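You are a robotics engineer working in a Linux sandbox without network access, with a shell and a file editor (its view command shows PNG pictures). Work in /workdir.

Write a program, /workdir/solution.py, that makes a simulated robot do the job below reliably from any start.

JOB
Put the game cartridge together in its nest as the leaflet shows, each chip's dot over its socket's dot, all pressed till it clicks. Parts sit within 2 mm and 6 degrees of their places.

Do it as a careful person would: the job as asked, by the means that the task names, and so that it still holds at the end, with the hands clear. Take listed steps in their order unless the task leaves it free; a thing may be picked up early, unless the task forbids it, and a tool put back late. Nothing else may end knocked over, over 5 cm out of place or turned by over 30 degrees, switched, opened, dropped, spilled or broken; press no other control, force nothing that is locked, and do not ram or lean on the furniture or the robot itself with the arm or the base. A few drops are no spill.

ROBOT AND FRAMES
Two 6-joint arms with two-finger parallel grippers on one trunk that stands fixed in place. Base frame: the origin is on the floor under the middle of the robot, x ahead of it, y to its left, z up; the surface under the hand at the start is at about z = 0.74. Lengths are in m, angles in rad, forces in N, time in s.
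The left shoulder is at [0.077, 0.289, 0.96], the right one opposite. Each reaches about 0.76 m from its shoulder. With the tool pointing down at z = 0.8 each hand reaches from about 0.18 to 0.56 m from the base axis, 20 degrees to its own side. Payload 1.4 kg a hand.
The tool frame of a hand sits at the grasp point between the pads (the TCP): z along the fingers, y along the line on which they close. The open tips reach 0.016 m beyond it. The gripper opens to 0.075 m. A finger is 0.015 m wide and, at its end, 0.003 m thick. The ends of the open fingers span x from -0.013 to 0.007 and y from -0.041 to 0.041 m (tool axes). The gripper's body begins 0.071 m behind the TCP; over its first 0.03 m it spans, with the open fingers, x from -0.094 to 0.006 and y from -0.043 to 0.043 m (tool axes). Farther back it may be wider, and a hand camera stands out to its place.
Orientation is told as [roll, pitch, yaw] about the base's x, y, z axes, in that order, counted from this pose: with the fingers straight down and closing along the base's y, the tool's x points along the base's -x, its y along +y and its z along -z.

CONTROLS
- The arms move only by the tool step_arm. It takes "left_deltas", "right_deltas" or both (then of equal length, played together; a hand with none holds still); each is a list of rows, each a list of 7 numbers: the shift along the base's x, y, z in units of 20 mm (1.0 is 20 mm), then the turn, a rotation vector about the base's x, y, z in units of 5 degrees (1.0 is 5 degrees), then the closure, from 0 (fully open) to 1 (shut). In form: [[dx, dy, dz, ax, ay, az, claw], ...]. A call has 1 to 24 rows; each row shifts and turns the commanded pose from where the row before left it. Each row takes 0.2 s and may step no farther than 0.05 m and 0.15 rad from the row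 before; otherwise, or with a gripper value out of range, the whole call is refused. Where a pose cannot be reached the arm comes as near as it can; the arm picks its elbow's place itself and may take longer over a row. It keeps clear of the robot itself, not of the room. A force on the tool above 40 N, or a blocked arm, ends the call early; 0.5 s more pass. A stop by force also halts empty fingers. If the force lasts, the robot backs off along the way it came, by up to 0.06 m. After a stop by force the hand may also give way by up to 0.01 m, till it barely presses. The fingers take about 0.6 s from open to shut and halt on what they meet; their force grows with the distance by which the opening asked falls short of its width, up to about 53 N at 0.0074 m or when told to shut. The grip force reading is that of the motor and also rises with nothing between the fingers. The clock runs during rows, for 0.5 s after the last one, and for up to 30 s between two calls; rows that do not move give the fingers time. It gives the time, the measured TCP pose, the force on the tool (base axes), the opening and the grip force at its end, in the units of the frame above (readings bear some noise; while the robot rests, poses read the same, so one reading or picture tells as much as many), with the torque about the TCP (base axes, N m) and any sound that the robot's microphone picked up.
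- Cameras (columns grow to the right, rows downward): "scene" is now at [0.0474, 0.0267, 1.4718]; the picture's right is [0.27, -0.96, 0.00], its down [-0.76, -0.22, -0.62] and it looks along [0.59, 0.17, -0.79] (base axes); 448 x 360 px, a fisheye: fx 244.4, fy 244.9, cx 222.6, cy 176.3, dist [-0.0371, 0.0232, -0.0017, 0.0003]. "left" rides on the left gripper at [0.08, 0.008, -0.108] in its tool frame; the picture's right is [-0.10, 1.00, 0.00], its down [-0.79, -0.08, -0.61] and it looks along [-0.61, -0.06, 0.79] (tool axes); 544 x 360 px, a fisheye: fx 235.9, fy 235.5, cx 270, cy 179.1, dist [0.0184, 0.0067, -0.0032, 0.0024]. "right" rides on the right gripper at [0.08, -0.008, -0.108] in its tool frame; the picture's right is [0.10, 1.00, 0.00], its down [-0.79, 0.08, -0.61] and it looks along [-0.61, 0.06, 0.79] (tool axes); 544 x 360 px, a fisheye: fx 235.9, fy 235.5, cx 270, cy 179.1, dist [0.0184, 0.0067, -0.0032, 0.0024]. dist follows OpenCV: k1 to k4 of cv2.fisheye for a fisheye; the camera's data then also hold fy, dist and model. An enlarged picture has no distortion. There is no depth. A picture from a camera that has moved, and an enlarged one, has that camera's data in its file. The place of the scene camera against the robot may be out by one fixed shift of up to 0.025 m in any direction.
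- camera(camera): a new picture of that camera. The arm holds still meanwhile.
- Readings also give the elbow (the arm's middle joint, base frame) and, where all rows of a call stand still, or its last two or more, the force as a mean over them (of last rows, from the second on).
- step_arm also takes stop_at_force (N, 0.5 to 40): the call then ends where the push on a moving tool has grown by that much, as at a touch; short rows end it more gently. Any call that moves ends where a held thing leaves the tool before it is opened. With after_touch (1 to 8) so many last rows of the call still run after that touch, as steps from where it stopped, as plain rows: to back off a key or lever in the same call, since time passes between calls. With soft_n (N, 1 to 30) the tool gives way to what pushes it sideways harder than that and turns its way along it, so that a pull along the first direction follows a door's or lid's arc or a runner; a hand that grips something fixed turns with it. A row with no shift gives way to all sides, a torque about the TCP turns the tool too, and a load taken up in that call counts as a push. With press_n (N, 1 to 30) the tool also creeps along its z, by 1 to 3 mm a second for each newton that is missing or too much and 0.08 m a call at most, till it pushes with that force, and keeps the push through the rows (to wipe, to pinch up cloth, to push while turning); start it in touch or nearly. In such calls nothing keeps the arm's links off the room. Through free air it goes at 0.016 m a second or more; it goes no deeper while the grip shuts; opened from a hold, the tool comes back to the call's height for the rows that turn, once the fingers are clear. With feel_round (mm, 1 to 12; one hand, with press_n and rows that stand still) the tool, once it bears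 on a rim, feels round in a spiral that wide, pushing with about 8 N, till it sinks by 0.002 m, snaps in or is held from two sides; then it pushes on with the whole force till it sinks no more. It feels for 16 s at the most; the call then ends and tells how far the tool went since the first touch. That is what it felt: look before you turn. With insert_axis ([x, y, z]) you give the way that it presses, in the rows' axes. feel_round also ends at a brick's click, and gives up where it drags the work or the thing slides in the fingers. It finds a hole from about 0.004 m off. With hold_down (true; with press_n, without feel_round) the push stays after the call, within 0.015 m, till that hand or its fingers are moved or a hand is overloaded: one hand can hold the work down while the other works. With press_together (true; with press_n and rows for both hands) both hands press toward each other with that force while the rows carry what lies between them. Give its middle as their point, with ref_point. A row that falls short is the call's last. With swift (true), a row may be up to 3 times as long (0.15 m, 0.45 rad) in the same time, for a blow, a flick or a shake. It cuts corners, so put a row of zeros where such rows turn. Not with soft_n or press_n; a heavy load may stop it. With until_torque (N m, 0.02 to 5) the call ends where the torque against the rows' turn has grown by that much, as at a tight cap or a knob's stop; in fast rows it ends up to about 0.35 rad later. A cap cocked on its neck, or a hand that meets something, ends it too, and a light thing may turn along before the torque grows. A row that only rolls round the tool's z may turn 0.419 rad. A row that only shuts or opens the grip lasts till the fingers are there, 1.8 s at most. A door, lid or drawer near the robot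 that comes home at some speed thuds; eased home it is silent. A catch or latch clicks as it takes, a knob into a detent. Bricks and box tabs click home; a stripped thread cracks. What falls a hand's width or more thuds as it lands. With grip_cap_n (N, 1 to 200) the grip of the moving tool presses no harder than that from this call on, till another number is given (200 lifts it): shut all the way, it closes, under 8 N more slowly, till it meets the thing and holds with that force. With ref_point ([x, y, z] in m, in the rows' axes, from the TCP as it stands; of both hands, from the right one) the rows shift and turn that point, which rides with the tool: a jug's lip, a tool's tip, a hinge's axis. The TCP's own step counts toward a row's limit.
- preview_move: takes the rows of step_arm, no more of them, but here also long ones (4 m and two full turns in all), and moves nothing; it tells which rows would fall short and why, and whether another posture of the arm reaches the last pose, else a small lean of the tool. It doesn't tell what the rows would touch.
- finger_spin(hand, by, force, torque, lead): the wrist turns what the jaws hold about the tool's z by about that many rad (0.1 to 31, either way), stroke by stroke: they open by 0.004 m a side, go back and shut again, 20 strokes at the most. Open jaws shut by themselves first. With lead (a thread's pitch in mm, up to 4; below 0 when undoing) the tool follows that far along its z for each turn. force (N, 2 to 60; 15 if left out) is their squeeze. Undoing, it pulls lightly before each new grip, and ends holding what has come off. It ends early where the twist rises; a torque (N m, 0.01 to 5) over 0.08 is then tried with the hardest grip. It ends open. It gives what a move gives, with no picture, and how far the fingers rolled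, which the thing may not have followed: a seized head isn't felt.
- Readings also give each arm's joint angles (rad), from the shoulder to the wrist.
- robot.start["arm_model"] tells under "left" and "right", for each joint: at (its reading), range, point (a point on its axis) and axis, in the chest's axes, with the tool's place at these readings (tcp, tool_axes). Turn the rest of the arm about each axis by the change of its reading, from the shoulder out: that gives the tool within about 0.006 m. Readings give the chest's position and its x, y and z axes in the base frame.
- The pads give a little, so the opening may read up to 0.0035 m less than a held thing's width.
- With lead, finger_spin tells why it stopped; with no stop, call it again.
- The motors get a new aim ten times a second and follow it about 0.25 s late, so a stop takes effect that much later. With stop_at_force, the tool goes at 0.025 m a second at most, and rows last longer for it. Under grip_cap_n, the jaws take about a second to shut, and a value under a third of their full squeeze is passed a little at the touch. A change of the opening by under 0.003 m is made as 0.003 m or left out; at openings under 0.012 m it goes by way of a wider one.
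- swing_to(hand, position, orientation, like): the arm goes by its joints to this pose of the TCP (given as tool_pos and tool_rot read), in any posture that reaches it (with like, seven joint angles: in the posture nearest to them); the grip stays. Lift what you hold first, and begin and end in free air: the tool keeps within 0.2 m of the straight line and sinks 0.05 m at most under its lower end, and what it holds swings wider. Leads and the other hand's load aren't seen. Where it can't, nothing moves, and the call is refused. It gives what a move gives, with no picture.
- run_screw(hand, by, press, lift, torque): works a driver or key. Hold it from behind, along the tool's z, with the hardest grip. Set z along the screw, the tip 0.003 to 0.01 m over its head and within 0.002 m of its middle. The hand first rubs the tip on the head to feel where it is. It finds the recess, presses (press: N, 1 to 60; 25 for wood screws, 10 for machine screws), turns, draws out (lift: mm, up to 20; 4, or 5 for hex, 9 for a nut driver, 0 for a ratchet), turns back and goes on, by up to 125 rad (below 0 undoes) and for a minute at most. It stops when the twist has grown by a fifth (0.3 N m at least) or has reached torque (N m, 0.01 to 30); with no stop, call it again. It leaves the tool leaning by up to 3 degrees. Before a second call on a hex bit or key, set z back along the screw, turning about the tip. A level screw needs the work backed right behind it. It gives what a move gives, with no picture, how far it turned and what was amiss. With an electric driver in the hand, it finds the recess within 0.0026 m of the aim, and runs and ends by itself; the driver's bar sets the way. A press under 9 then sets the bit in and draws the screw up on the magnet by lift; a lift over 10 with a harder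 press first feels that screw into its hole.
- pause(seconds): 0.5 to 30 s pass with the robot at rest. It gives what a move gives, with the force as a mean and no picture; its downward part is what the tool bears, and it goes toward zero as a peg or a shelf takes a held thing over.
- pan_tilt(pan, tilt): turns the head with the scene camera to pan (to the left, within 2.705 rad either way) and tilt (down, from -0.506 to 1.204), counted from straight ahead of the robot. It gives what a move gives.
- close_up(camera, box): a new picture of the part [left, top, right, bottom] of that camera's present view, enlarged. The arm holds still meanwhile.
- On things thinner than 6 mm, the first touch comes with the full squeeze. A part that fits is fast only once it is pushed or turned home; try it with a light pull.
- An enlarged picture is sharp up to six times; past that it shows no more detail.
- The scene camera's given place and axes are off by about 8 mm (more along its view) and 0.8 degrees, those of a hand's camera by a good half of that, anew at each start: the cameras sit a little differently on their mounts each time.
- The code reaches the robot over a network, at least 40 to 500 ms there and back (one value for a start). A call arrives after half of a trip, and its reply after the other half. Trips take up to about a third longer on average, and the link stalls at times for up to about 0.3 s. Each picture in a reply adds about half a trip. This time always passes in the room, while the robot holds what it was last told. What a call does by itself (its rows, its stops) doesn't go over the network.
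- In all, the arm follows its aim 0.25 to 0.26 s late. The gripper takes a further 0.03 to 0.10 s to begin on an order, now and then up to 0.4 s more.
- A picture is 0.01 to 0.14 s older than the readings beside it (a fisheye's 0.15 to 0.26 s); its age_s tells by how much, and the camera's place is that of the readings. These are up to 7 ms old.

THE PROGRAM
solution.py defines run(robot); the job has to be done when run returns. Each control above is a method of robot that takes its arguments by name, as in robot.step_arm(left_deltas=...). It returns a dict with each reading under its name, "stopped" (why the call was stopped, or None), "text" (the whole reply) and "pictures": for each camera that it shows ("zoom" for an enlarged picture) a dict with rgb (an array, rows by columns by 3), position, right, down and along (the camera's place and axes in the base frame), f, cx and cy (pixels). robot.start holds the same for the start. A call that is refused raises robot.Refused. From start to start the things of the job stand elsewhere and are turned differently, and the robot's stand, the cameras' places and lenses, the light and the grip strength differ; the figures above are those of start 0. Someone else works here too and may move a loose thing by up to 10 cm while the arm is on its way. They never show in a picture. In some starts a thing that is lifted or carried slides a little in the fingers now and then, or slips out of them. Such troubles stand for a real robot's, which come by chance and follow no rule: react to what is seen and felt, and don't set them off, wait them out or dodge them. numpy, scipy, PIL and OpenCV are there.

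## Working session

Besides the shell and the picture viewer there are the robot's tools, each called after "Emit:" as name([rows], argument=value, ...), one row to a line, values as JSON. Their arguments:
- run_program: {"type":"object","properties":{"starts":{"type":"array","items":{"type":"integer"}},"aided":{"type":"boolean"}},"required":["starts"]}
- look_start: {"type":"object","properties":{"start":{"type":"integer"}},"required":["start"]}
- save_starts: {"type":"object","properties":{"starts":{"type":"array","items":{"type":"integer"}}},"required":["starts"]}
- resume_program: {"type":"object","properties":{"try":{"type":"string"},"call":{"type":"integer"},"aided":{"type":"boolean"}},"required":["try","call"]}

Start 0 reads:
time_s: 0.0
left_tool_pos: [0.3116, 0.1148, 0.9661]
left_tool_rot: [-0.01, 0.003, -0.009]
left_wrist_force: [-0.6, -0.2, 0.2]
left_moment: [0.02, -0.01, 0.02]
left_gripper_width: 0.0751
left_finger_force: 0.2
left_joint angles: [0.555, 0.291, 0.0, 1.545, 1.302, 1.56, 0.546]
left_elbow: [0.1421, 0.2492, 1.2131]
right_tool_pos: [0.3055, -0.1338, 0.9652]
right_tool_rot: [0.002, 0.002, 0.008]
right_wrist_force: [0.4, 0.3, 0.0]
right_moment: [0.0, -0.01, 0.01]
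right_gripper_width: 0.0751
right_finger_force: 0.3
right_joint angles: [0.52, 0.237, 0.0, 1.618, 1.288, 1.567, 0.511]
right_elbow: [0.131, -0.2592, 1.2171]
chest position: [-0.0002, 0.0, 0.9601]
chest axes: [[1.0, 0.0, 0.0], [0.0, 1.0, 0.0], [0.0, 0.0, 1.0]]
head pan, tilt: [0.278, 0.904]
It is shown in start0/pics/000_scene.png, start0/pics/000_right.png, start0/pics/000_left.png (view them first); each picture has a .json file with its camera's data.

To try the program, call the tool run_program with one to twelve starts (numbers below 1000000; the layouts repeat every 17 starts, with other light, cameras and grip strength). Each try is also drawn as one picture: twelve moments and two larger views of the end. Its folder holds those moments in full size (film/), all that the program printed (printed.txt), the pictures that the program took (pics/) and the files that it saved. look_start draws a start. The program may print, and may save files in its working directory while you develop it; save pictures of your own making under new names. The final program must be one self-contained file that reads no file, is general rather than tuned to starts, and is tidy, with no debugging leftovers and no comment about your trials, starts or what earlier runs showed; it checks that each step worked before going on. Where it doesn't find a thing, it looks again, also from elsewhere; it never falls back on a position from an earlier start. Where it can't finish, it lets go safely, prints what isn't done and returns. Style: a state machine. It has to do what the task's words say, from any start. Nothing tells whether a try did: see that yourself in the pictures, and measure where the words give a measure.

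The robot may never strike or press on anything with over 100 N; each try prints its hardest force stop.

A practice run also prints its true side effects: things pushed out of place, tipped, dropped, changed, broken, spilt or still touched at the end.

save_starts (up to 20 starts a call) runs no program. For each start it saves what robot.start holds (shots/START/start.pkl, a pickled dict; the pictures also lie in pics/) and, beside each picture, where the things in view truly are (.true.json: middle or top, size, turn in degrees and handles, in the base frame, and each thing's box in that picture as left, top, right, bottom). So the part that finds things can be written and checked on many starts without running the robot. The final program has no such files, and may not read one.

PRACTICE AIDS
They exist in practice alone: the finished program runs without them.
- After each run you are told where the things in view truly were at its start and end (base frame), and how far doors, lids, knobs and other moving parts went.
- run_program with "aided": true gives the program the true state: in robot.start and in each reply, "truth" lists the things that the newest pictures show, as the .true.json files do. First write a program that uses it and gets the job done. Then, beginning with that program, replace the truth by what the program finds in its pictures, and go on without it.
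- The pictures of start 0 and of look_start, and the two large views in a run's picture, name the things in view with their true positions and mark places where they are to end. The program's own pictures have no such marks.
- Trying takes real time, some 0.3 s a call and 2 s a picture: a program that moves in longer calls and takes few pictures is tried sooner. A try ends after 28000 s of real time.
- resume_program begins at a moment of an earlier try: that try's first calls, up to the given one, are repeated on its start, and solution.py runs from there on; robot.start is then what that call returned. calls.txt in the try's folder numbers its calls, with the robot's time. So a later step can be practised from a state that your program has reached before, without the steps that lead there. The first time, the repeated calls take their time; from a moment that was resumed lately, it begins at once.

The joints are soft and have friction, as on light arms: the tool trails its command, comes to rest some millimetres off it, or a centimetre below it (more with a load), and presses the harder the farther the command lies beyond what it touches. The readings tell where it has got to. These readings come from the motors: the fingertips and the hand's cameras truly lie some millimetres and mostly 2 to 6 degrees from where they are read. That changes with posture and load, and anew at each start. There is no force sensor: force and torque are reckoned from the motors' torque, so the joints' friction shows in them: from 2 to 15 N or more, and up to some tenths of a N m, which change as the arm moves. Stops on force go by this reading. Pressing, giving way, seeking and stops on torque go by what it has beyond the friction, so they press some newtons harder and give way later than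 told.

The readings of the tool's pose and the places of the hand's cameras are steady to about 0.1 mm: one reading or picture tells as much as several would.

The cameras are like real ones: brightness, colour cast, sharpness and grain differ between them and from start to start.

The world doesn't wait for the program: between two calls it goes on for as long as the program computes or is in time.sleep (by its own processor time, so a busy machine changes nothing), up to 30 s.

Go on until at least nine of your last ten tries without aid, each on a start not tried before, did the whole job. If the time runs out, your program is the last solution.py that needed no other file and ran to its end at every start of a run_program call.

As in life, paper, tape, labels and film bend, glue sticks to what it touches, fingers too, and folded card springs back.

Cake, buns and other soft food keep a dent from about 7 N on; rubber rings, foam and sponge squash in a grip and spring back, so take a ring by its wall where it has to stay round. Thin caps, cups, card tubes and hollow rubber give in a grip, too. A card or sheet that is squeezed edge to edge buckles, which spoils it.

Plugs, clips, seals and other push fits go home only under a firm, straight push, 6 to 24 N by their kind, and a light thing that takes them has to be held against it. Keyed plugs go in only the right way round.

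```bash
cd /workdir; ls -laR . | head -50; cat start0/pics/*.json; nproc; free -g; python3 -c "import cv2, scipy, numpy; print(cv2.__version__, scipy.__version__, numpy.__version__)"
```

```text
.:
total 16
drwxr-xr-x  4 agent agent 4096 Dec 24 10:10 .
drwxr-xr-x 22 root  root  4096 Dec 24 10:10 ..
drwxr-xr-x  2 agent agent 4096 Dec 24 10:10 pics
drwxr-xr-x  3 agent agent 4096 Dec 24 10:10 start0

./pics:
total 8
drwxr-xr-x 2 agent agent 4096 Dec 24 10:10 .
drwxr-xr-x 4 agent agent 4096 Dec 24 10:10 ..

./start0:
total 12
drwxr-xr-x 3 agent agent 4096 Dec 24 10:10 .
drwxr-xr-x 4 agent agent 4096 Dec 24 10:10 ..
drwxr-xr-x 2 agent agent 4096 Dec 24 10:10 pics

./start0/pics:
total 812
drwxr-xr-x 2 agent agent   4096 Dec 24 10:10 .
drwxr-xr-x 3 agent agent   4096 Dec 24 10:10 ..
-rw-r--r-- 1 agent agent    276 Jan  1  1970 000_left.json
-rw-r--r-- 1 agent agent 287657 Jan  1  1970 000_left.png
-rw-r--r-- 1 agent agent    274 Jan  1  1970 000_right.json
-rw-r--r-- 1 agent agent 270010 Jan  1  1970 000_right.png
-rw-r--r-- 1 agent agent    274 Jan  1  1970 000_scene.json
-rw-r--r-- 1 agent agent 246025 Jan  1  1970 000_scene.png
{"position": [0.2329, 0.1247, 1.0744], "right": [0.1053, 0.9944, -0.0109], "down": [0.7887, -0.0769, 0.6101], "along": [0.6057, -0.0729, -0.7922], "f": 235.9, "cx": 270.0, "cy": 179.1, "fy": 235.5, "dist": [0.0184, 0.0067, -0.0032, 0.0024], "model": "fisheye", "age_s": 0.228}{"position": [0.2252, -0.1422, 1.0725], "right": [-0.1074, 0.9942, 0.0023], "down": [0.7878, 0.0837, 0.6103], "along": [0.6066, 0.0674, -0.7922], "f": 235.9, "cx": 270.0, "cy": 179.1, "fy": 235.5, "dist": [0.0184, 0.0067, -0.0032, 0.0024], "model": "fisheye", "age_s": 0.18}{"position": [0.0474, 0.0267, 1.4718], "right": [0.274, -0.9617, 0.0], "down": [-0.7563, -0.2154, -0.6177],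 "along": [0.5941, 0.1692, -0.7864], "f": 244.4, "cx": 222.6, "cy": 176.3, "fy": 244.9, "dist": [-0.0371, 0.0232, -0.0017, 0.0003], "model": "fisheye", "age_s": 0.188}2
               total        used        free      shared  buff/cache   available
Mem:               3           0           3           0           0           3
Swap:              0           0           0
4.12.0 1.16.1 2.3.5
```

View /workdir/start0/pics/000_scene.png

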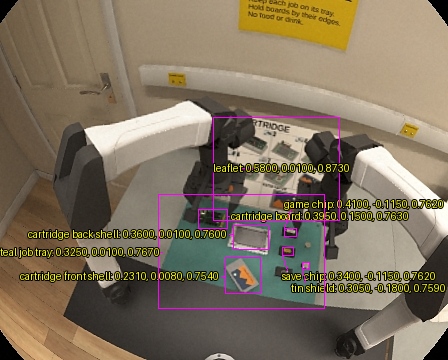

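View /workdir/start0/pics/000_right.png

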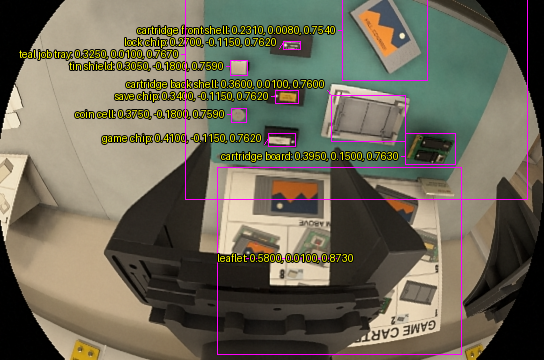

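View /workdir/start0/pics/000_left.png

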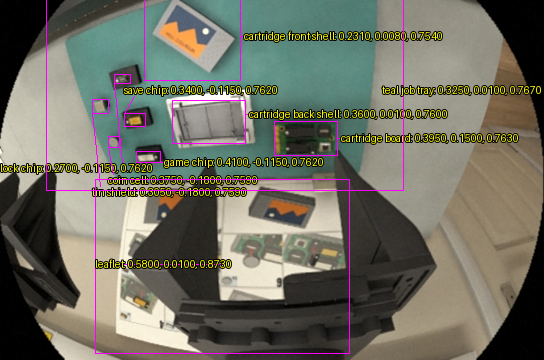

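Emit:
save_starts(starts=[0,1,2,3,4,5,6,7,8,9,10,11,12,13,14,15,16])

```text
shots/0: start.pkl, pics/000_scene.true.json, pics/000_right.true.json, pics/000_left.true.json
shots/1: start.pkl, pics/000_scene.true.json, pics/000_right.true.json, pics/000_left.true.json
shots/2: start.pkl, pics/000_scene.true.json, pics/000_right.true.json, pics/000_left.true.json
shots/3: start.pkl, pics/000_scene.true.json, pics/000_right.true.json, pics/000_left.true.json
shots/4: start.pkl, pics/000_scene.true.json, pics/000_right.true.json, pics/000_left.true.json
shots/5: start.pkl, pics/000_scene.true.json, pics/000_right.true.json, pics/000_left.true.json
shots/6: start.pkl, pics/000_scene.true.json, pics/000_right.true.json, pics/000_left.true.json
shots/7: start.pkl, pics/000_scene.true.json, pics/000_right.true.json, pics/000_left.true.json
shots/8: start.pkl, pics/000_scene.true.json, pics/000_right.true.json, pics/000_left.true.json
shots/9: start.pkl, pics/000_scene.true.json, pics/000_right.true.json, pics/000_left.true.json
shots/10: start.pkl, pics/000_scene.true.json, pics/000_right.true.json, pics/000_left.true.json
shots/11: start.pkl, pics/000_scene.true.json, pics/000_right.true.json, pics/000_left.true.json
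shots/12: start.pkl, pics/000_scene.true.json, pics/000_right.true.json, pics/000_left.true.json
shots/13: start.pkl, pics/000_scene.true.json, pics/000_right.true.json, pics/000_left.true.json
shots/14: start.pkl, pics/000_scene.true.json, pics/000_right.true.json, pics/000_left.true.json
shots/15: start.pkl, pics/000_scene.true.json, pics/000_right.true.json, pics/000_left.true.json
shots/16: start.pkl, pics/000_scene.true.json, pics/000_right.true.json, pics/000_left.true.json
```

```bash
cd /workdir; ls shots/0 shots/0/pics; cat shots/0/pics/000_scene.true.json; echo; python3 -c "
import pickle
s=pickle.load(open('shots/0/start.pkl','rb'))
for k,v in s.items():
    if k=='pictures':
        for c,p in v.items(): print(c,{a:(b if a!='rgb' else b.shape) for a,b in p.items()})
    else: print(k,':',v)
"
```

```text
shots/0:
pics
start.pkl

shots/0/pics:
000_left.json
000_left.png
000_left.true.json
000_right.json
000_right.png
000_right.true.json
000_scene.json
000_scene.png
000_scene.true.json
{"time_s": 0.0, "things": [{"name": "cartridge board", "centre": [0.395, 0.15, 0.763], "size": [0.09, 0.051, 0.006], "yaw": 90.0, "tilt": 0, "foot_top_z": [0.76, 0.766], "box": [198, 209, 227, 228]}, {"name": "game chip", "centre": [0.41, -0.115, 0.762], "size": [0.041, 0.016, 0.007], "yaw": -90.0, "tilt": 0, "foot_top_z": [0.758, 0.765], "box": [284, 228, 296, 236]}, {"name": "save chip", "centre": [0.34, -0.115, 0.762], "size": [0.03, 0.016, 0.007], "yaw": 90.0, "tilt": 0, "foot_top_z": [0.758, 0.765], "box": [282, 247, 293, 255]}, {"name": "lock chip", "centre": [0.27, -0.115, 0.762], "size": [0.009, 0.02, 0.007], "yaw": 0.0, "tilt": 0, "foot_top_z": [0.758, 0.765]}, {"name": "coin cell", "centre": [0.375, -0.18, 0.759], "size": [0.02, 0.02, 0.003], "yaw": -90.0, "tilt": 0,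 "foot_top_z": [0.757, 0.76]}, {"name": "tin shield", "centre": [0.305, -0.18, 0.759], "size": [0.02, 0.018, 0.005], "yaw": -90.0, "tilt": 0, "foot_top_z": [0.756, 0.761], "box": [302, 262, 309, 269]}, {"name": "cartridge front shell", "centre": [0.231, 0.008, 0.754], "size": [0.1, 0.058, 0.012], "yaw": 46.0, "tilt": 0, "foot_top_z": [0.748, 0.76], "box": [225, 257, 260, 293]}, {"name": "cartridge back shell", "centre": [0.36, 0.01, 0.76], "size": [0.1, 0.058, 0.012], "yaw": -90.0, "tilt": 0, "foot_top_z": [0.754, 0.765], "box": [233, 225, 268, 249]}, {"name": "teal job tray", "centre": [0.325, 0.01, 0.767], "size": [0.48, 0.3, 0.054], "yaw": -90.0, "tilt": 0, "foot_top_z": [0.74, 0.794], "box": [158, 194, 324, 308]}, {"name": "leaflet", "centre": [0.58, 0.01, 0.873], "size": [0.42, 0.193, 0.265], "yaw": -90.0, "tilt": 0, "foot_top_z": [0.74, 1.005], "box": [213, 117, 339, 220]}]}
stopped : None
text : time_s: 0.0
left_tool_pos: [0.3116, 0.1148, 0.9661]
left_tool_rot: [-0.01, 0.003, -0.009]
left_wrist_force: [-0.6, -0.2, 0.2]
left_moment: [0.02, -0.01, 0.02]
left_gripper_width: 0.0751
left_finger_force: 0.2
left_joint angles: [0.555, 0.291, 0.0, 1.545, 1.302, 1.56, 0.546]
left_elbow: [0.1421, 0.2492, 1.2131]
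right_tool_pos: [0.3055, -0.1338, 0.9652]
right_tool_rot: [0.002, 0.002, 0.008]
right_wrist_force: [0.4, 0.3, 0.0]
right_moment: [0.0, -0.01, 0.01]
right_gripper_width: 0.0751
right_finger_force: 0.3
right_joint angles: [0.52, 0.237, 0.0, 1.618, 1.288, 1.567, 0.511]
right_elbow: [0.131, -0.2592, 1.2171]
chest position: [-0.0002, 0.0, 0.9601]
chest axes: [[1.0, 0.0, 0.0], [0.0, 1.0, 0.0], [0.0, 0.0, 1.0]]
head pan, tilt: [0.278, 0.904]
time_s : 0.0
left_tool_pos : [0.3116, 0.1148, 0.9661]
left_tool_rot : [-0.01, 0.003, -0.009]
left_wrist_force : [-0.6, -0.2, 0.2]
left_moment : [0.02, -0.01, 0.02]
left_gripper_width : 0.0751
left_finger_force : 0.2
left_joint angles : [0.555, 0.291, 0.0, 1.545, 1.302, 1.56, 0.546]
left_elbow : [0.1421, 0.2492, 1.2131]
right_tool_pos : [0.3055, -0.1338, 0.9652]
right_tool_rot : [0.002, 0.002, 0.008]
right_wrist_force : [0.4, 0.3, 0.0]
right_moment : [0.0, -0.01, 0.01]
right_gripper_width : 0.0751
right_finger_force : 0.3
right_joint angles : [0.52, 0.237, 0.0, 1.618, 1.288, 1.567, 0.511]
right_elbow : [0.131, -0.2592, 1.2171]
chest position : [-0.0002, 0.0, 0.9601]
chest axes : [[1.0, 0.0, 0.0], [0.0, 1.0, 0.0], [0.0, 0.0, 1.0]]
head pan, tilt : [0.278, 0.904]
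scene {'position': array([0.0474, 0.0267, 1.4718]), 'right': array([ 0.274 , -0.9617,  0.    ]), 'down': array([-0.7563, -0.2154, -0.6177]), 'along': array([ 0.5941,  0.1692, -0.7864]), 'f': 244.4, 'cx': 222.6, 'cy': 176.3, 'fy': 244.9, 'dist': array([-0.0371,  0.0232, -0.0017,  0.0003]), 'model': 'fisheye', 'age_s': 0.188, 'rgb': (360, 448, 3)}
right {'position': array([ 0.2252, -0.1422,  1.0725]), 'right': array([-0.1074,  0.9942,  0.0023]), 'down': array([0.7878, 0.0837, 0.6103]), 'along': array([ 0.6066,  0.0674, -0.7922]), 'f': 235.9, 'cx': 270.0, 'cy': 179.1, 'fy': 235.5, 'dist': array([ 0.0184,  0.0067, -0.0032,  0.0024]), 'model': 'fisheye', 'age_s': 0.18, 'rgb': (360, 544, 3)}
left {'position': array([0.2329, 0.1247, 1.0744]), 'right': array([ 0.1053,  0.9944, -0.0109]), 'down': array([ 0.7887, -0.0769,  0.6101]), 'along': array([ 0.6057, -0.0729, -0.7922]), 'f': 235.9, 'cx': 270.0, 'cy': 179.1, 'fy': 235.5, 'dist': array([ 0.0184,  0.0067, -0.0032,  0.0024]), 'model': 'fisheye', 'age_s': 0.228, 'rgb': (360, 544, 3)}
arm_model : {'left': {'at': [0.55501, 0.29217, 0.0, 1.54479, 1.30149, 1.5598, 0.54629], 'range': [[-2.58309, 3.01942], [-1.53589, 2.05949], [0.0, 0.0], [0.03491, 3.05433], [-1.53589, 1.53589], [0.03491, 3.10669], [-2.05949, 2.05949]], 'point': [[0.06, 0.3, -0.0409], [0.077, 0.2894, 0.0], [0.077, 0.2894, 0.0], [0.1416, 0.2494, 0.2528], [0.3559, 0.1165, 0.2463], [0.3897, 0.0956, 0.1724], [0.356, 0.116, 0.137]], 'axis': [[0.0, 0.0, -1.0], [0.527, 0.8499, 0.0], [0.0, 0.0, 0.0], [0.527, 0.8499, 0.0], [0.527, 0.8499, 0.0], [0.8499, -0.527, 0.0031], [0.0032, 0.011, 0.9999]], 'slides': [False, False, False, False, False, False, False], 'tcp': [0.3116, 0.1149, 0.0061], 'tool_axes': [[-1.0, 0.0087, 0.0031], [0.0087, 0.9999, -0.0111], [-0.0032, -0.011, -0.9999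]]}, 'right': {'at': [0.52081, 0.23806, 0.0, 1.61705, 1.2877, 1.56818, 0.51156], 'range': [[-2.58309, 3.01942], [-1.53589, 2.05949], [0.0, 0.0], [0.03491, 3.05433], [-1.53589, 1.53589], [0.03491, 3.10669], [-2.05949, 2.05949]], 'point': [[0.06, -0.3, -0.0409], [0.0773, -0.29, 0.0], [0.0773, -0.29, 0.0], [0.1313, -0.259, 0.2566], [0.3499, -0.1336, 0.2454], [0.3841, -0.1141, 0.1714], [0.3497, -0.1337, 0.1361]], 'axis': [[0.0, 0.0, 1.0], [-0.4977, 0.8674, 0.0], [0.0, 0.0, 0.0], [-0.4977, 0.8674, 0.0], [-0.4977, 0.8674, 0.0], [-0.8674, -0.4977, 0.0013], [-0.0025, 0.0016, -1.0]], 'slides': [False, False, False, False, False, False, False], 'tcp': [0.3054, -0.1339, 0.0052], 'tool_axes': [[-1.0, -0.0093, 0.0024], [-0.0093, 1.0, 0.0016], [-0.0025, 0.0016, -1.0]]}}
```

```bash
cd /workdir; mkdir -p v; python3 -c "
from PIL import Image
import pickle
W=Image.new('RGB',(448*4,360*4))
for i in range(16):
    s=pickle.load(open(f'shots/{i}/start.pkl','rb'))
    W.paste(Image.fromarray(s['pictures']['scene']['rgb']),(448*(i%4),360*(i//4)))
W.save('v/scenes.png')
"
```

```text
(no output)
```

View /workdir/v/scenes.png

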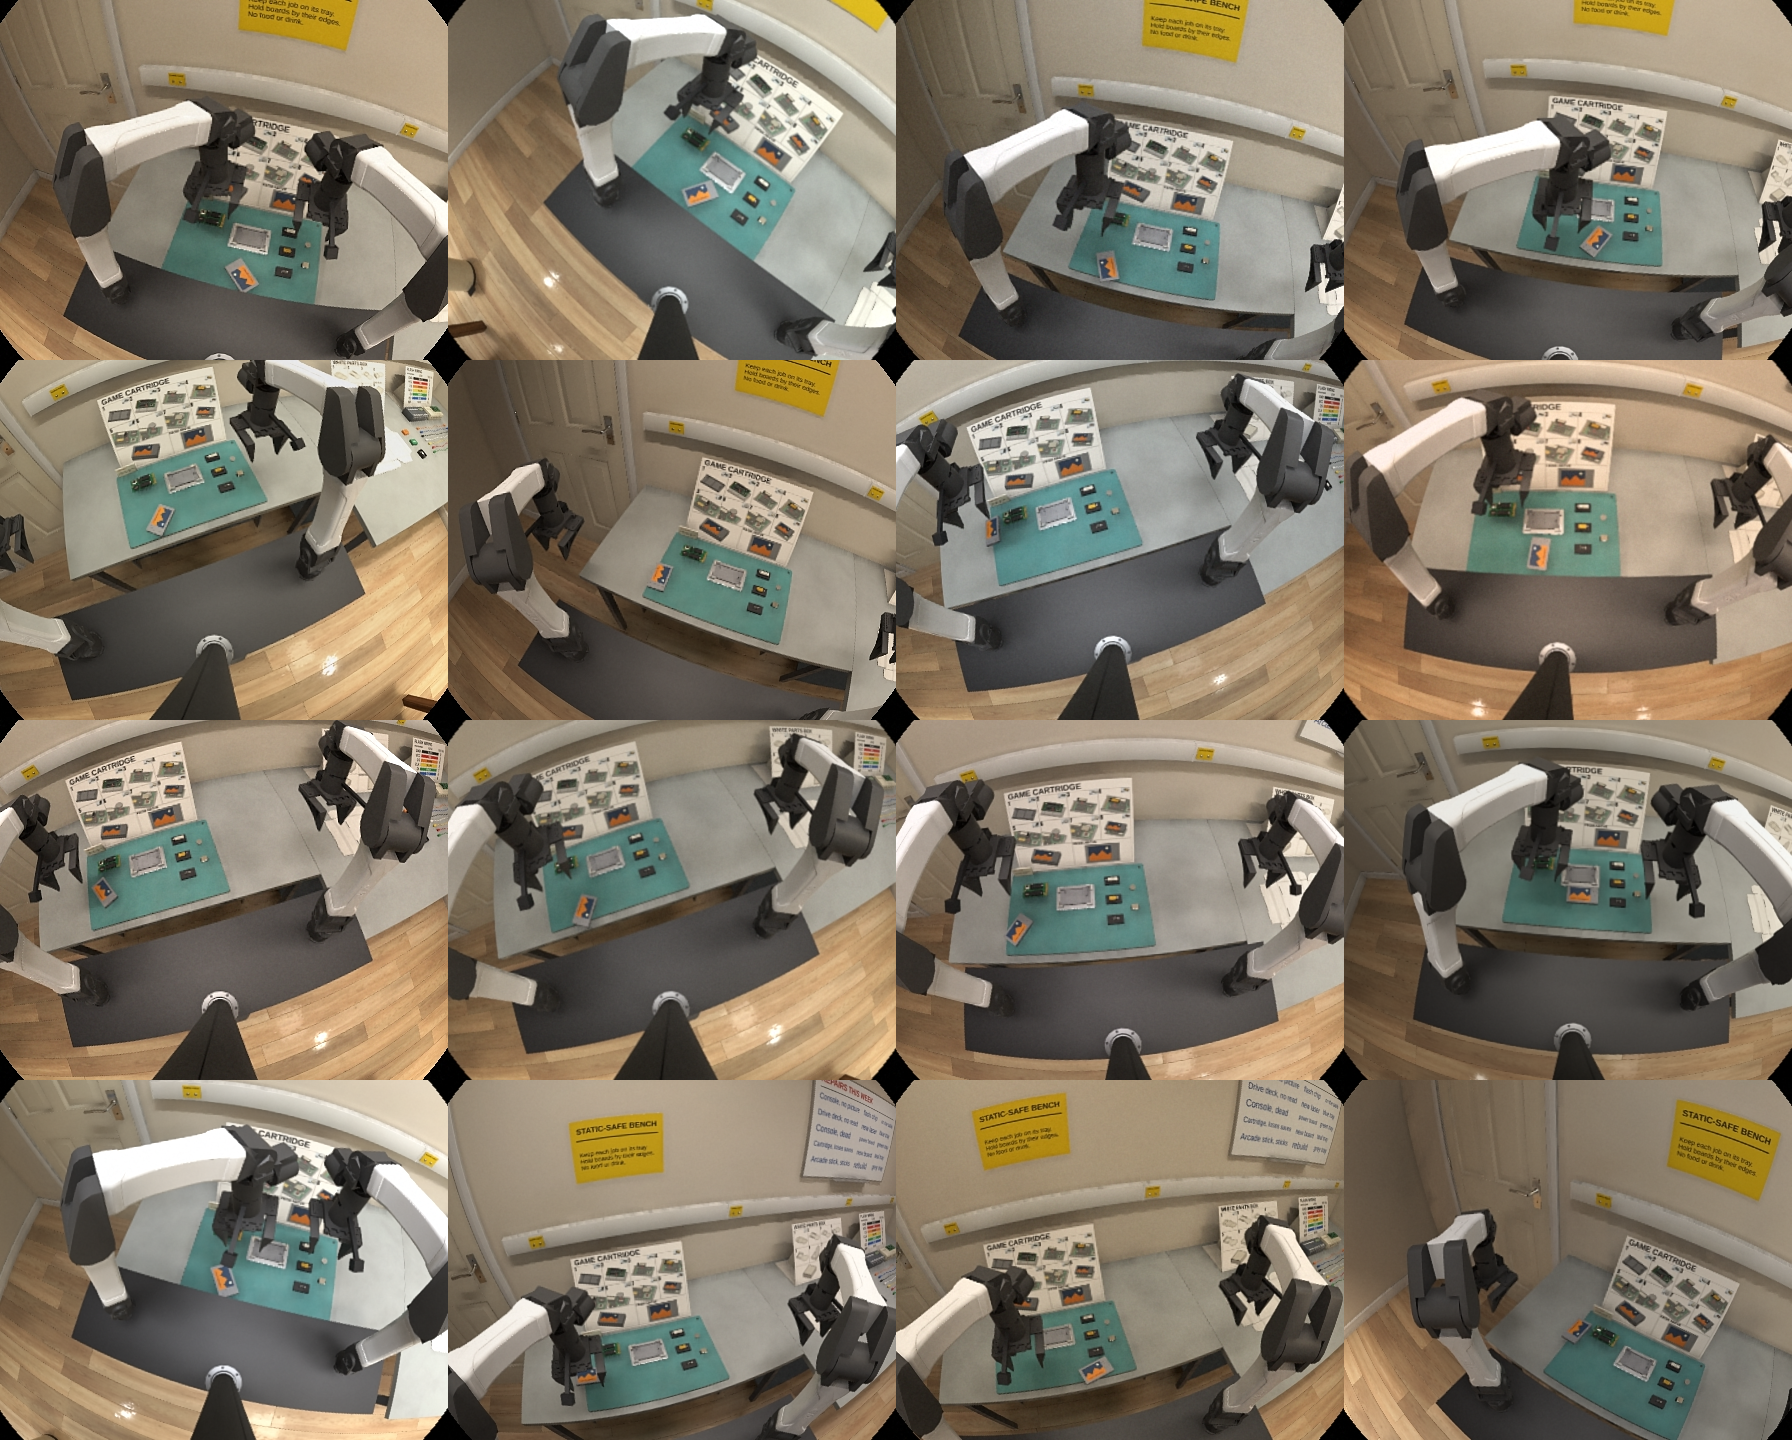

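```bash
cd /workdir; python3 -c "
import json,pickle
for i in range(17):
    T={}
    for c in ['scene','left','right']:
        for t in json.load(open(f'shots/{i}/pics/000_{c}.true.json'))['things']: T[t['name']]=t
    s=pickle.load(open(f'shots/{i}/start.pkl','rb'))
    print(i,s['left_tool_pos'],s['left_tool_rot'],s['right_tool_pos'],s['right_tool_rot'],s['head pan, tilt'],s['chest position'])
    for n,t in T.items(): print('    ',n,t['centre'],t['yaw'],t['foot_top_z'],t['size'] if i==0 or n=='lock chip' else '')
" | head -120
```

```text
0 [0.3116, 0.1148, 0.9661] [-0.01, 0.003, -0.009] [0.3055, -0.1338, 0.9652] [0.002, 0.002, 0.008] [0.278, 0.904] [-0.0002, 0.0, 0.9601]
     cartridge board [0.395, 0.15, 0.763] 90.0 [0.76, 0.766] [0.09, 0.051, 0.006]
     game chip [0.41, -0.115, 0.762] -90.0 [0.758, 0.765] [0.041, 0.016, 0.007]
     save chip [0.34, -0.115, 0.762] 90.0 [0.758, 0.765] [0.03, 0.016, 0.007]
     lock chip [0.27, -0.115, 0.762] 0.0 [0.758, 0.765] [0.009, 0.02, 0.007]
     coin cell [0.375, -0.18, 0.759] -90.0 [0.757, 0.76] [0.02, 0.02, 0.003]
     tin shield [0.305, -0.18, 0.759] -90.0 [0.756, 0.761] [0.02, 0.018, 0.005]
     cartridge front shell [0.231, 0.008, 0.754] 46.0 [0.748, 0.76] [0.1, 0.058, 0.012]
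     cartridge back shell [0.36, 0.01, 0.76] -90.0 [0.754, 0.765] [0.1, 0.058, 0.012]
     teal job tray [0.325, 0.01, 0.767] -90.0 [0.74, 0.794] [0.48, 0.3, 0.054]
     leaflet [0.58, 0.01, 0.873] -90.0 [0.74, 1.005] [0.42, 0.193, 0.265]
1 [0.3305, 0.2167, 0.9649] [0.007, 0.0, -0.005] [0.2931, -0.4151, 0.9619] [-0.007, 0.01, -0.01] [0.688, 1.182] [-0.0001, 0.0, 0.9599]
     cartridge board [0.395, 0.25, 0.763] 90.0 [0.76, 0.766] 
     game chip [0.41, -0.015, 0.762] -90.0 [0.758, 0.765] 
     save chip [0.34, -0.015, 0.762] 90.0 [0.758, 0.765] 
     lock chip [0.27, -0.015, 0.762] 0.0 [0.758, 0.765] [0.009, 0.02, 0.007]
     coin cell [0.375, -0.08, 0.759] -90.0 [0.757, 0.76] 
     tin shield [0.305, -0.08, 0.759] -90.0 [0.756, 0.761] 
     cartridge front shell [0.254, 0.125, 0.754] -32.0 [0.748, 0.76] 
     cartridge back shell [0.36, 0.11, 0.76] -90.0 [0.754, 0.765] 
     teal job tray [0.325, 0.11, 0.767] -90.0 [0.74, 0.794] Traceback (most recent call last):
  File "<string>", line 9, in <module>
    for n,t in T.items(): print('    ',n,t['centre'],t['yaw'],t['foot_top_z'],t['size'] if i==0 or n=='lock chip' else '')
                                                     ~^^^^^^^
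KeyError: 'yaw'
```

```bash
cd /workdir; python3 -c "
import json,pickle
for i in range(17):
    T={}
    for c in ['scene','left','right']:
        for t in json.load(open(f'shots/{i}/pics/000_{c}.true.json'))['things']: T.setdefault(t['name'],{}).update(t)
    s=pickle.load(open(f'shots/{i}/start.pkl','rb'))
    print(i,s['left_tool_pos'],s['right_tool_pos'],s['head pan, tilt'])
    print('    ',' | '.join(f\"{n.split()[-2][:4]}{n.split()[-1][:2]} {t.get('centre')[:2]} {t.get('yaw')}\" if ' ' in n else '' for n,t in T.items() if 'centre' in t), T['cartridge back shell']['centre'][2])
"
```

```text
0 [0.3116, 0.1148, 0.9661] [0.3055, -0.1338, 0.9652] [0.278, 0.904]
     cartbo [0.395, 0.15] 90.0 | gamech [0.41, -0.115] -90.0 | savech [0.34, -0.115] 90.0 | lockch [0.27, -0.115] 0.0 | coince [0.375, -0.18] -90.0 | tinsh [0.305, -0.18] -90.0 | fronsh [0.231, 0.008] 46.0 | backsh [0.36, 0.01] -90.0 | jobtr [0.325, 0.01] -90.0 |  0.76
1 [0.3305, 0.2167, 0.9649] [0.2931, -0.4151, 0.9619] [0.688, 1.182]
     cartbo [0.395, 0.25] 90.0 | gamech [0.41, -0.015] -90.0 | savech [0.34, -0.015] 90.0 | lockch [0.27, -0.015] 0.0 | coince [0.375, -0.08] -90.0 | tinsh [0.305, -0.08] -90.0 | fronsh [0.254, 0.125] -32.0 | backsh [0.36, 0.11] -90.0 | jobtr [0.325, 0.11] -90.0 | innewa [0.272, -0.6] None |  | wallto [0.272, -0.625] None | fronwa [0.272, -0.651] None | fronea [0.381, -0.648] None | fronea [0.163, -0.648] None | partbo [0.272, -0.75] -180.0 0.76
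2 [0.2959, 0.1536, 1.0073] [0.262, -0.4642, 0.9632] [0.264, 0.815]
     cartbo [0.495, 0.15] 90.0 | gamech [0.51, -0.115] -90.0 | savech [0.44, -0.115] 90.0 | lockch [0.37, -0.115] 0.0 | coince [0.475, -0.18] -90.0 | tinsh [0.405, -0.18] -90.0 | fronsh [0.315, 0.128] 26.0 | jobtr [0.425, 0.01] -90.0 | backsh [0.46, 0.01] -90.0 | innewa [0.372, -0.7] None | fronea [0.263, -0.748] None | wallto [0.372, -0.725] None | fronwa [0.372, -0.751] None | fronea [0.481, -0.748] None | righsi [0.263, -0.85] None |  0.76
3 [0.2697, 0.0471, 0.9669] [0.2323, -0.4956, 1.0267] [0.159, 0.904]
     cartbo [0.495, 0.1] 90.0 | gamech [0.51, -0.165] -90.0 | savech [0.44, -0.165] 90.0 | lockch [0.37, -0.165] 0.0 | coince [0.475, -0.23] -90.0 | tinsh [0.405, -0.23] -90.0 | fronsh [0.338, -0.052] 149.0 | jobtr [0.425, -0.04] -90.0 | backsh [0.46, -0.04] -90.0 | innewa [0.372, -0.75] None | fronea [0.263, -0.799] None | wallto [0.372, -0.775] None |  | fronwa [0.372, -0.801] None 0.76
4 [0.2884, 0.4176, 0.9854] [0.3599, -0.2943, 0.9654] [-0.353, 1.201]
     cartbo [0.545, 0.05] 90.0 | gamech [0.56, -0.215] -90.0 | savech [0.49, -0.215] 90.0 | lockch [0.42, -0.215] 0.0 | coince [0.525, -0.28] -90.0 | tinsh [0.455, -0.28] -90.0 | fronsh [0.381, 0.026] 138.0 | jobtr [0.475, -0.09] -90.0 | backsh [0.51, -0.09] -90.0 |  0.76
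5 [0.2564, 0.468, 0.9625] [0.2701, -0.4572, 0.9859] [0.41, 0.901]Traceback (most recent call last):
  File "<string>", line 9, in <module>
    print('    ',' | '.join(f"{n.split()[-2][:4]}{n.split()[-1][:2]} {t.get('centre')[:2]} {t.get('yaw')}" if ' ' in n else '' for n,t in T.items() if 'centre' in t), T['cartridge back shell']['centre'][2])
                                                                                                                                                                       ~^^^^^^^^^^^^^^^^^^^^^^^^
KeyError: 'cartridge back shell'
```

```bash
cd /workdir; python3 -c "
import json,pickle
N=['teal job tray','cartridge back shell','cartridge board','game chip','save chip','lock chip','coin cell','tin shield','cartridge front shell']
for i in range(17):
    T={}
    for c in ['scene','left','right']:
        for t in json.load(open(f'shots/{i}/pics/000_{c}.true.json'))['things']: T.setdefault(t['name'],{}).update(t)
    s=pickle.load(open(f'shots/{i}/start.pkl','rb'))
    c=T['teal job tray']['centre']
    print(i,c,s['left_tool_pos'],s['right_tool_pos'],s['head pan, tilt'])
    print('    ',' | '.join('%s %.3f %.3f %s'%(n.split()[-2][:4],T[n]['centre'][0]-c[0],T[n]['centre'][1]-c[1],T[n].get('yaw')) for n in N if n in T))
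"
```

```text
0 [0.325, 0.01, 0.767] [0.3116, 0.1148, 0.9661] [0.3055, -0.1338, 0.9652] [0.278, 0.904]
     job 0.000 0.000 -90.0 | back 0.035 0.000 -90.0 | cart 0.070 0.140 90.0 | game 0.085 -0.125 -90.0 | save 0.015 -0.125 90.0 | lock -0.055 -0.125 0.0 | coin 0.050 -0.190 -90.0 | tin -0.020 -0.190 -90.0 | fron -0.094 -0.002 46.0
1 [0.325, 0.11, 0.767] [0.3305, 0.2167, 0.9649] [0.2931, -0.4151, 0.9619] [0.688, 1.182]
     job 0.000 0.000 -90.0 | back 0.035 0.000 -90.0 | cart 0.070 0.140 90.0 | game 0.085 -0.125 -90.0 | save 0.015 -0.125 90.0 | lock -0.055 -0.125 0.0 | coin 0.050 -0.190 -90.0 | tin -0.020 -0.190 -90.0 | fron -0.071 0.015 -32.0
2 [0.425, 0.01, 0.767] [0.2959, 0.1536, 1.0073] [0.262, -0.4642, 0.9632] [0.264, 0.815]
     job 0.000 0.000 -90.0 | back 0.035 0.000 -90.0 | cart 0.070 0.140 90.0 | game 0.085 -0.125 -90.0 | save 0.015 -0.125 90.0 | lock -0.055 -0.125 0.0 | coin 0.050 -0.190 -90.0 | tin -0.020 -0.190 -90.0 | fron -0.110 0.118 26.0
3 [0.425, -0.04, 0.767] [0.2697, 0.0471, 0.9669] [0.2323, -0.4956, 1.0267] [0.159, 0.904]
     job 0.000 0.000 -90.0 | back 0.035 0.000 -90.0 | cart 0.070 0.140 90.0 | game 0.085 -0.125 -90.0 | save 0.015 -0.125 90.0 | lock -0.055 -0.125 0.0 | coin 0.050 -0.190 -90.0 | tin -0.020 -0.190 -90.0 | fron -0.087 -0.012 149.0
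4 [0.475, -0.09, 0.767] [0.2884, 0.4176, 0.9854] [0.3599, -0.2943, 0.9654] [-0.353, 1.201]
     job 0.000 0.000 -90.0 | back 0.035 0.000 -90.0 | cart 0.070 0.140 90.0 | game 0.085 -0.125 -90.0 | save 0.015 -0.125 90.0 | lock -0.055 -0.125 0.0 | coin 0.050 -0.190 -90.0 | tin -0.020 -0.190 -90.0 | fron -0.094 0.116 138.0Traceback (most recent call last):
  File "<string>", line 9, in <module>
    c=T['teal job tray']['centre']
      ~^^^^^^^^^^^^^^^^^
KeyError: 'teal job tray'
```

```bash
cd /workdir; python3 -c "
import json,pickle
N=['teal job tray','cartridge back shell','cartridge board','game chip','save chip','lock chip','coin cell','tin shield','cartridge front shell']
for i in range(17):
    T={}
    for c in ['scene','left','right']:
        for t in json.load(open(f'shots/{i}/pics/000_{c}.true.json'))['things']: T.setdefault(t['name'],{}).update(t)
    s=pickle.load(open(f'shots/{i}/start.pkl','rb'))
    g=T['save chip']['centre']; c=[round(g[0]+.02,3),round(g[1]+.125,3)]
    print(i,c,s['left_tool_pos'],s['right_tool_pos'],s['head pan, tilt'])
    print('    ',' | '.join('%s %.3f %.3f %s'%(n.split()[-2][:4],T[n]['centre'][0]-c[0],T[n]['centre'][1]-c[1],T[n].get('yaw')) for n in N if n in T))
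"
```

```text
0 [0.36, 0.01] [0.3116, 0.1148, 0.9661] [0.3055, -0.1338, 0.9652] [0.278, 0.904]
     job -0.035 0.000 -90.0 | back 0.000 0.000 -90.0 | cart 0.035 0.140 90.0 | game 0.050 -0.125 -90.0 | save -0.020 -0.125 90.0 | lock -0.090 -0.125 0.0 | coin 0.015 -0.190 -90.0 | tin -0.055 -0.190 -90.0 | fron -0.129 -0.002 46.0
1 [0.36, 0.11] [0.3305, 0.2167, 0.9649] [0.2931, -0.4151, 0.9619] [0.688, 1.182]
     job -0.035 0.000 -90.0 | back 0.000 0.000 -90.0 | cart 0.035 0.140 90.0 | game 0.050 -0.125 -90.0 | save -0.020 -0.125 90.0 | lock -0.090 -0.125 0.0 | coin 0.015 -0.190 -90.0 | tin -0.055 -0.190 -90.0 | fron -0.106 0.015 -32.0
2 [0.46, 0.01] [0.2959, 0.1536, 1.0073] [0.262, -0.4642, 0.9632] [0.264, 0.815]
     job -0.035 0.000 -90.0 | back 0.000 0.000 -90.0 | cart 0.035 0.140 90.0 | game 0.050 -0.125 -90.0 | save -0.020 -0.125 90.0 | lock -0.090 -0.125 0.0 | coin 0.015 -0.190 -90.0 | tin -0.055 -0.190 -90.0 | fron -0.145 0.118 26.0
3 [0.46, -0.04] [0.2697, 0.0471, 0.9669] [0.2323, -0.4956, 1.0267] [0.159, 0.904]
     job -0.035 0.000 -90.0 | back 0.000 0.000 -90.0 | cart 0.035 0.140 90.0 | game 0.050 -0.125 -90.0 | save -0.020 -0.125 90.0 | lock -0.090 -0.125 0.0 | coin 0.015 -0.190 -90.0 | tin -0.055 -0.190 -90.0 | fron -0.122 -0.012 149.0
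4 [0.51, -0.09] [0.2884, 0.4176, 0.9854] [0.3599, -0.2943, 0.9654] [-0.353, 1.201]
     job -0.035 0.000 -90.0 | back 0.000 0.000 -90.0 | cart 0.035 0.140 90.0 | game 0.050 -0.125 -90.0 | save -0.020 -0.125 90.0 | lock -0.090 -0.125 0.0 | coin 0.015 -0.190 -90.0 | tin -0.055 -0.190 -90.0 | fron -0.129 0.116 138.0
5 [0.51, 0.01] [0.2564, 0.468, 0.9625] [0.2701, -0.4572, 0.9859] [0.41, 0.901]
     cart 0.035 0.140 90.0 | game 0.050 -0.125 -90.0 | save -0.020 -0.125 90.0 | lock -0.090 -0.125 0.0 | coin 0.015 -0.190 -90.0 | tin -0.055 -0.190 -90.0 | fron -0.097 0.211 -176.0
6 [0.41, 0.06] [0.3226, 0.2295, 1.0057] [0.2839, -0.4238, 0.9633] [-0.293, 1.201]
     job -0.035 0.000 -90.0 | back 0.000 0.000 -90.0 | cart 0.035 0.140 90.0 | game 0.050 -0.125 -90.0 | save -0.020 -0.125 90.0 | lock -0.090 -0.125 0.0 | coin 0.015 -0.190 -90.0 | tin -0.055 -0.190 -90.0 | fron 0.010 0.233 178.0
7 [0.36, 0.06] [0.3079, 0.1238, 0.966] [0.2712, -0.4454, 0.9613] [0.017, 1.201]
     job -0.035 0.000 -90.0 | back 0.000 0.000 -90.0 | cart 0.035 0.140 90.0 | game 0.050 -0.125 -90.0 | save -0.020 -0.125 90.0 | lock -0.090 -0.125 0.0 | coin 0.015 -0.190 -90.0 | tin -0.055 -0.190 -90.0 | fron -0.109 0.007 -6.0
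8 [0.46, 0.11] [0.3379, 0.2967, 0.9652] [0.2922, -0.4103, 0.9858] [-0.29, 1.201]
     job -0.035 0.000 -90.0 | back 0.000 0.000 -90.0 | cart 0.035 0.140 90.0 | game 0.050 -0.125 -90.0 | save -0.020 -0.125 90.0 | lock -0.090 -0.125 0.0 | coin 0.015 -0.190 -90.0 | tin -0.055 -0.190 -90.0 | fron -0.066 0.169 -153.0
9 [0.46, 0.06] [0.2909, 0.1623, 1.0143] [0.2769, -0.4405, 0.9631] [-0.339, 1.201]
     job -0.035 0.000 -90.0 | back 0.000 0.000 -90.0 | cart 0.035 0.140 90.0 | game 0.050 -0.125 -90.0 | save -0.020 -0.125 90.0 | lock -0.090 -0.125 0.0 | coin 0.015 -0.190 -90.0 | tin -0.055 -0.190 -90.0 | fron -0.151 0.104 148.0
10 [0.41, 0.11] [0.3003, 0.2587, 1.0305] [0.2973, -0.4, 0.9624] [-0.103, 1.098]
     job -0.035 0.000 -90.0 | back 0.000 0.000 -90.0 | cart 0.035 0.140 90.0 | game 0.050 -0.125 -90.0 | save -0.020 -0.125 90.0 | lock -0.090 -0.125 0.0 | coin 0.015 -0.190 -90.0 | tin -0.055 -0.190 -90.0 | fron -0.101 0.194 -36.0
11 [0.46, 0.01] [0.3216, 0.0956, 0.967] [0.2817, -0.178, 0.9941] [0.094, 1.101]
     job -0.035 0.000 -90.0 | back 0.000 0.000 -90.0 | cart 0.035 0.140 90.0 | game 0.050 -0.125 -90.0 | save -0.020 -0.125 90.0 | lock -0.090 -0.125 0.0 | coin 0.015 -0.190 -90.0 | tin -0.055 -0.190 -90.0 | fron -0.073 -0.010 -90.0
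12 [0.36, -0.04] [0.2689, 0.045, 0.9671] [0.2966, -0.1513, 0.9655] [0.255, 1.201]
     job -0.035 0.000 -90.0 | back 0.000 0.000 -90.0 | cart 0.035 0.140 90.0 | game 0.050 -0.125 -90.0 | save -0.020 -0.125 90.0 | lock -0.090 -0.125 0.0 | coin 0.015 -0.190 -90.0 | tin -0.055 -0.190 -90.0 | fron -0.127 0.111 -148.0
13 [0.51, -0.09] [0.3191, 0.0894, 0.9666] [0.2344, -0.4942, 1.0245] [-0.293, 0.627]
     job -0.035 0.000 -90.0 | back 0.000 0.000 -90.0 | cart 0.035 0.140 90.0 | game 0.050 -0.125 -90.0 | save -0.020 -0.125 90.0 | lock -0.090 -0.125 0.0 | coin 0.015 -0.190 -90.0 | tin -0.055 -0.190 -90.0 | fron -0.056 0.218 -90.0
14 [0.51, 0.06] [0.3138, 0.1129, 0.9659] [0.2631, -0.4606, 1.0102] [-0.26, 0.723]
     job -0.035 0.000 -90.0 | back 0.000 0.000 -90.0 | cart 0.035 0.140 90.0 | game 0.050 -0.125 -90.0 | save -0.020 -0.125 90.0 | lock -0.090 -0.125 0.0 | tin -0.055 -0.190 -90.0 | fron -0.158 -0.110 -73.0
15 [0.41, 0.06] [0.2329, 0.4936, 0.9628] [0.2851, -0.426, 0.9614] [0.599, 0.723]
     cart 0.035 0.140 90.0 | game 0.050 -0.125 -90.0 | save -0.020 -0.125 90.0 | lock -0.090 -0.125 0.0 | coin 0.015 -0.190 -90.0 | tin -0.055 -0.190 -90.0 | fron 0.005 0.233 175.0
16 [0.46, 0.01] [0.2505, 0.1129, 1.0242] [0.2507, -0.477, 0.9613] [-0.483, 1.201]
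     job -0.035 0.000 -90.0 | back 0.000 0.000 -90.0 | cart 0.035 0.140 90.0 | game 0.050 -0.125 -90.0 | save -0.020 -0.125 90.0 | lock -0.090 -0.125 0.0 | coin 0.015 -0.190 -90.0 | tin -0.055 -0.190 -90.0 | fron -0.133 -0.024 -81.0
```

```bash
cd /workdir; cat > solution.py <<'E'
import numpy as np, pickle
def run(robot):
    out={}
    def z(n,cam,box):
        r=robot.close_up(camera=cam,box=box); out[n]=r; print(n,r['text'][:400],{k:(v['rgb'].shape,v['f']) for k,v in r['pictures'].items()})
    z('leaf','scene',[100,50,250,160])
    z('leaf1','scene',[105,55,180,115])
    z('leaf2','scene',[170,55,245,115])
    z('leaf3','scene',[105,100,180,160])
    z('leaf4','scene',[170,100,245,160])
    z('tray','scene',[100,135,270,240])
    z('board','scene',[110,140,185,200])
    z('nest','scene',[150,150,225,205])
    z('chips','scene',[195,145,270,210])
    pickle.dump(out,open('out.pkl','wb'))
E
```

```text
(no output)
```

Emit:
run_program(starts=[10], aided=true)

```text
start 10: the program ran to its end; ended at 2 s after 9 calls; force stops 0; side effects: none; picture: runs/002_start10/film.png
truly, at the start (base frame, m): cartridge board middle [0.445, 0.25, 0.763], turned 90.0 degrees; game chip middle [0.46, -0.015, 0.762], turned -90.0 degrees; save chip middle [0.39, -0.015, 0.762], turned 90.0 degrees; lock chip middle [0.32, -0.015, 0.762], turned 0.0 degrees; coin cell middle [0.425, -0.08, 0.759], turned -90.0 degrees; tin shield middle [0.355, -0.08, 0.759], turned -90.0 degrees; cartridge front shell middle [0.309, 0.304, 0.754], turned -36.0 degrees; white parts box inner wall middle [0.322, -0.6, 0.741], turned to 0.0 degrees (shut 90.0, open 0.0); white parts box wall top middle [0.322, -0.625, 0.741], turned to -0.0 degrees (shut 90.0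, open 0.0); teal job tray middle [0.375, 0.11, 0.767], turned -90.0 degrees; cartridge back shell middle [0.41, 0.11, 0.76], turned -90.0 degrees; white parts box front wall middle [0.322, -0.651, 0.741], turned to -0.0 degrees (shut 90.0, open 0.0); white parts box right front ear middle [0.213, -0.648, 0.741], turned to -0.0 degrees (shut 90.0, open 0.0); white parts box left front ear middle [0.431, -0.648, 0.741], turned to -0.0 degrees (shut 90.0, open 0.0); leaflet middle [0.63, 0.11, 0.873], turned -90.0 degrees; white parts box middle [0.322, -0.75, 0.741], turned -180.0 degrees
truly, at the end (base frame, m): cartridge board middle [0.445, 0.25, 0.763], turned 90.0 degrees; game chip middle [0.46, -0.015, 0.762], turned -90.0 degrees; save chip middle [0.39, -0.015, 0.762], turned 90.0 degrees; lock chip middle [0.32, -0.015, 0.762], turned 0.0 degrees; coin cell middle [0.425, -0.08, 0.759], turned -90.0 degrees; tin shield middle [0.355, -0.08, 0.759], turned -90.0 degrees; cartridge front shell middle [0.309, 0.304, 0.754], turned -36.0 degrees; white parts box inner wall middle [0.322, -0.6, 0.741], turned to 0.0 degrees (shut 90.0, open 0.0); white parts box wall top middle [0.322, -0.625, 0.741], turned to -0.0 degrees (shut 90.0, open 0.0); teal job tray middle [0.375, 0.11, 0.767], turned -90.0 degrees; cartridge back shell middle [0.41, 0.11, 0.76], turned -90.0 degrees; white parts box front wall middle [0.322, -0.651, 0.741], turned to -0.0 degrees (shut 90.0, open 0.0); white parts box right front ear middle [0.213, -0.648, 0.741], turned to -0.0 degrees (shut 90.0, open 0.0); white parts box left front ear middle [0.431, -0.648, 0.741], turned to -0.0 degrees (shut 90.0, open 0.0); leaflet middle [0.63, 0.11, 0.873], turned -90.0 degrees; white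 parts box middle [0.322, -0.75, 0.741], turned -180.0 degrees
truly, parts that move: white parts box inner wall turns from 90 (shut) to 0 (open) degrees: 0 at the start, 0 to 0 on the way, 0 at the end; white parts box wall top turns from 90 (shut) to 0 (open) degrees: -0 at the start, -0 to -0 on the way, -0 at the end; white parts box front wall turns from 90 (shut) to 0 (open) degrees: -0 at the start, -0 to -0 on the way, -0 at the end; white parts box right front ear turns from 90 (shut) to 0 (open) degrees: -0 at the start, -0 to -0 on the way, -0 at the end; white parts box left front ear turns from 90 (shut) to 0 (open) degrees: -0 at the start, -0 to -0 on the way, -0 at the end
leaf 2.45 times; it has an f, cx and cy of its own {'zoom': ((448, 448, 3), 598.6)}
leaf1 4.51 times; it has an f, cx and cy of its own {'zoom': ((448, 448, 3), 1103.0)}
leaf2 5.35 times; it has an f, cx and cy of its own {'zoom': ((448, 448, 3), 1306.9)}
leaf3 4.93 times; it has an f, cx and cy of its own {'zoom': ((448, 448, 3), 1204.2)}
leaf4 5.68 times; it has an f, cx and cy of its own {'zoom': ((448, 448, 3), 1388.0)}
tray 2.38 times; it has an f, cx and cy of its own {'zoom': ((448, 448, 3), 580.5)}
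board 5.24 times; it has an f, cx and cy of its own {'zoom': ((448, 448, 3), 1280.6)}
nest 5.76 times; it has an f, cx and cy of its own {'zoom': ((448, 448, 3), 1406.9)}
chips 5.87 times; it has an f, cx and cy of its own {'zoom': ((448, 448, 3), 1433.7)}
```

```bash
cd /workdir; ls -R runs/002_start10 | head -60; cat runs/002_start10/calls.txt; cat runs/002_start10/pics/001*.json; python3 -c "
from PIL import Image
import glob
f=sorted(glob.glob('runs/002_start10/pics/*zoom*.png'))
W=Image.new('RGB',(448*2*2,448*2*2))
for i,p in enumerate(f[1:5]): W.paste(Image.open(p).resize((896,896),Image.LANCZOS),(896*(i%2),896*(i//2)))
W.save('v/a.png')
for i,p in enumerate(f[5:9]): W.paste(Image.open(p).resize((896,896),Image.LANCZOS),(896*(i%2),896*(i//2)))
W.save('v/b.png')
"
```

```text
runs/002_start10:
calls.txt
film
film.png
out.pkl
pics
printed.txt
solution.py

runs/002_start10/film:
00_0s.png
01_0s.png
02_0s.png
03_0s.png
04_0s.png
05_0s.png
06_2s.png
07_2s.png
08_2s.png
09_2s.png
10_2s.png
11_2s.png

runs/002_start10/pics:
000_left.json
000_left.png
000_right.json
000_right.png
000_scene.json
000_scene.png
001_zoom.json
001_zoom.png
002_zoom.json
002_zoom.png
003_zoom.json
003_zoom.png
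004_zoom.json
004_zoom.png
005_zoom.json
005_zoom.png
006_zoom.json
006_zoom.png
007_zoom.json
007_zoom.png
008_zoom.json
008_zoom.png
009_zoom.json
009_zoom.png
1 0.1 s close_up
2 0.3 s close_up
3 0.4 s close_up
4 0.6 s close_up
5 0.8 s close_up
6 1.0 s close_up
7 1.1 s close_up
8 1.4 s close_up
9 1.6 s close_up
{"position": [0.0331, -0.0082, 1.4548], "right": [-0.103, -0.9947, 0.0], "down": [-0.8851, 0.0917, -0.4562], "along": [0.4538, -0.047, -0.8899], "f": 598.6, "cx": 372.9, "cy": 435.6, "age_s": 0.235}
```

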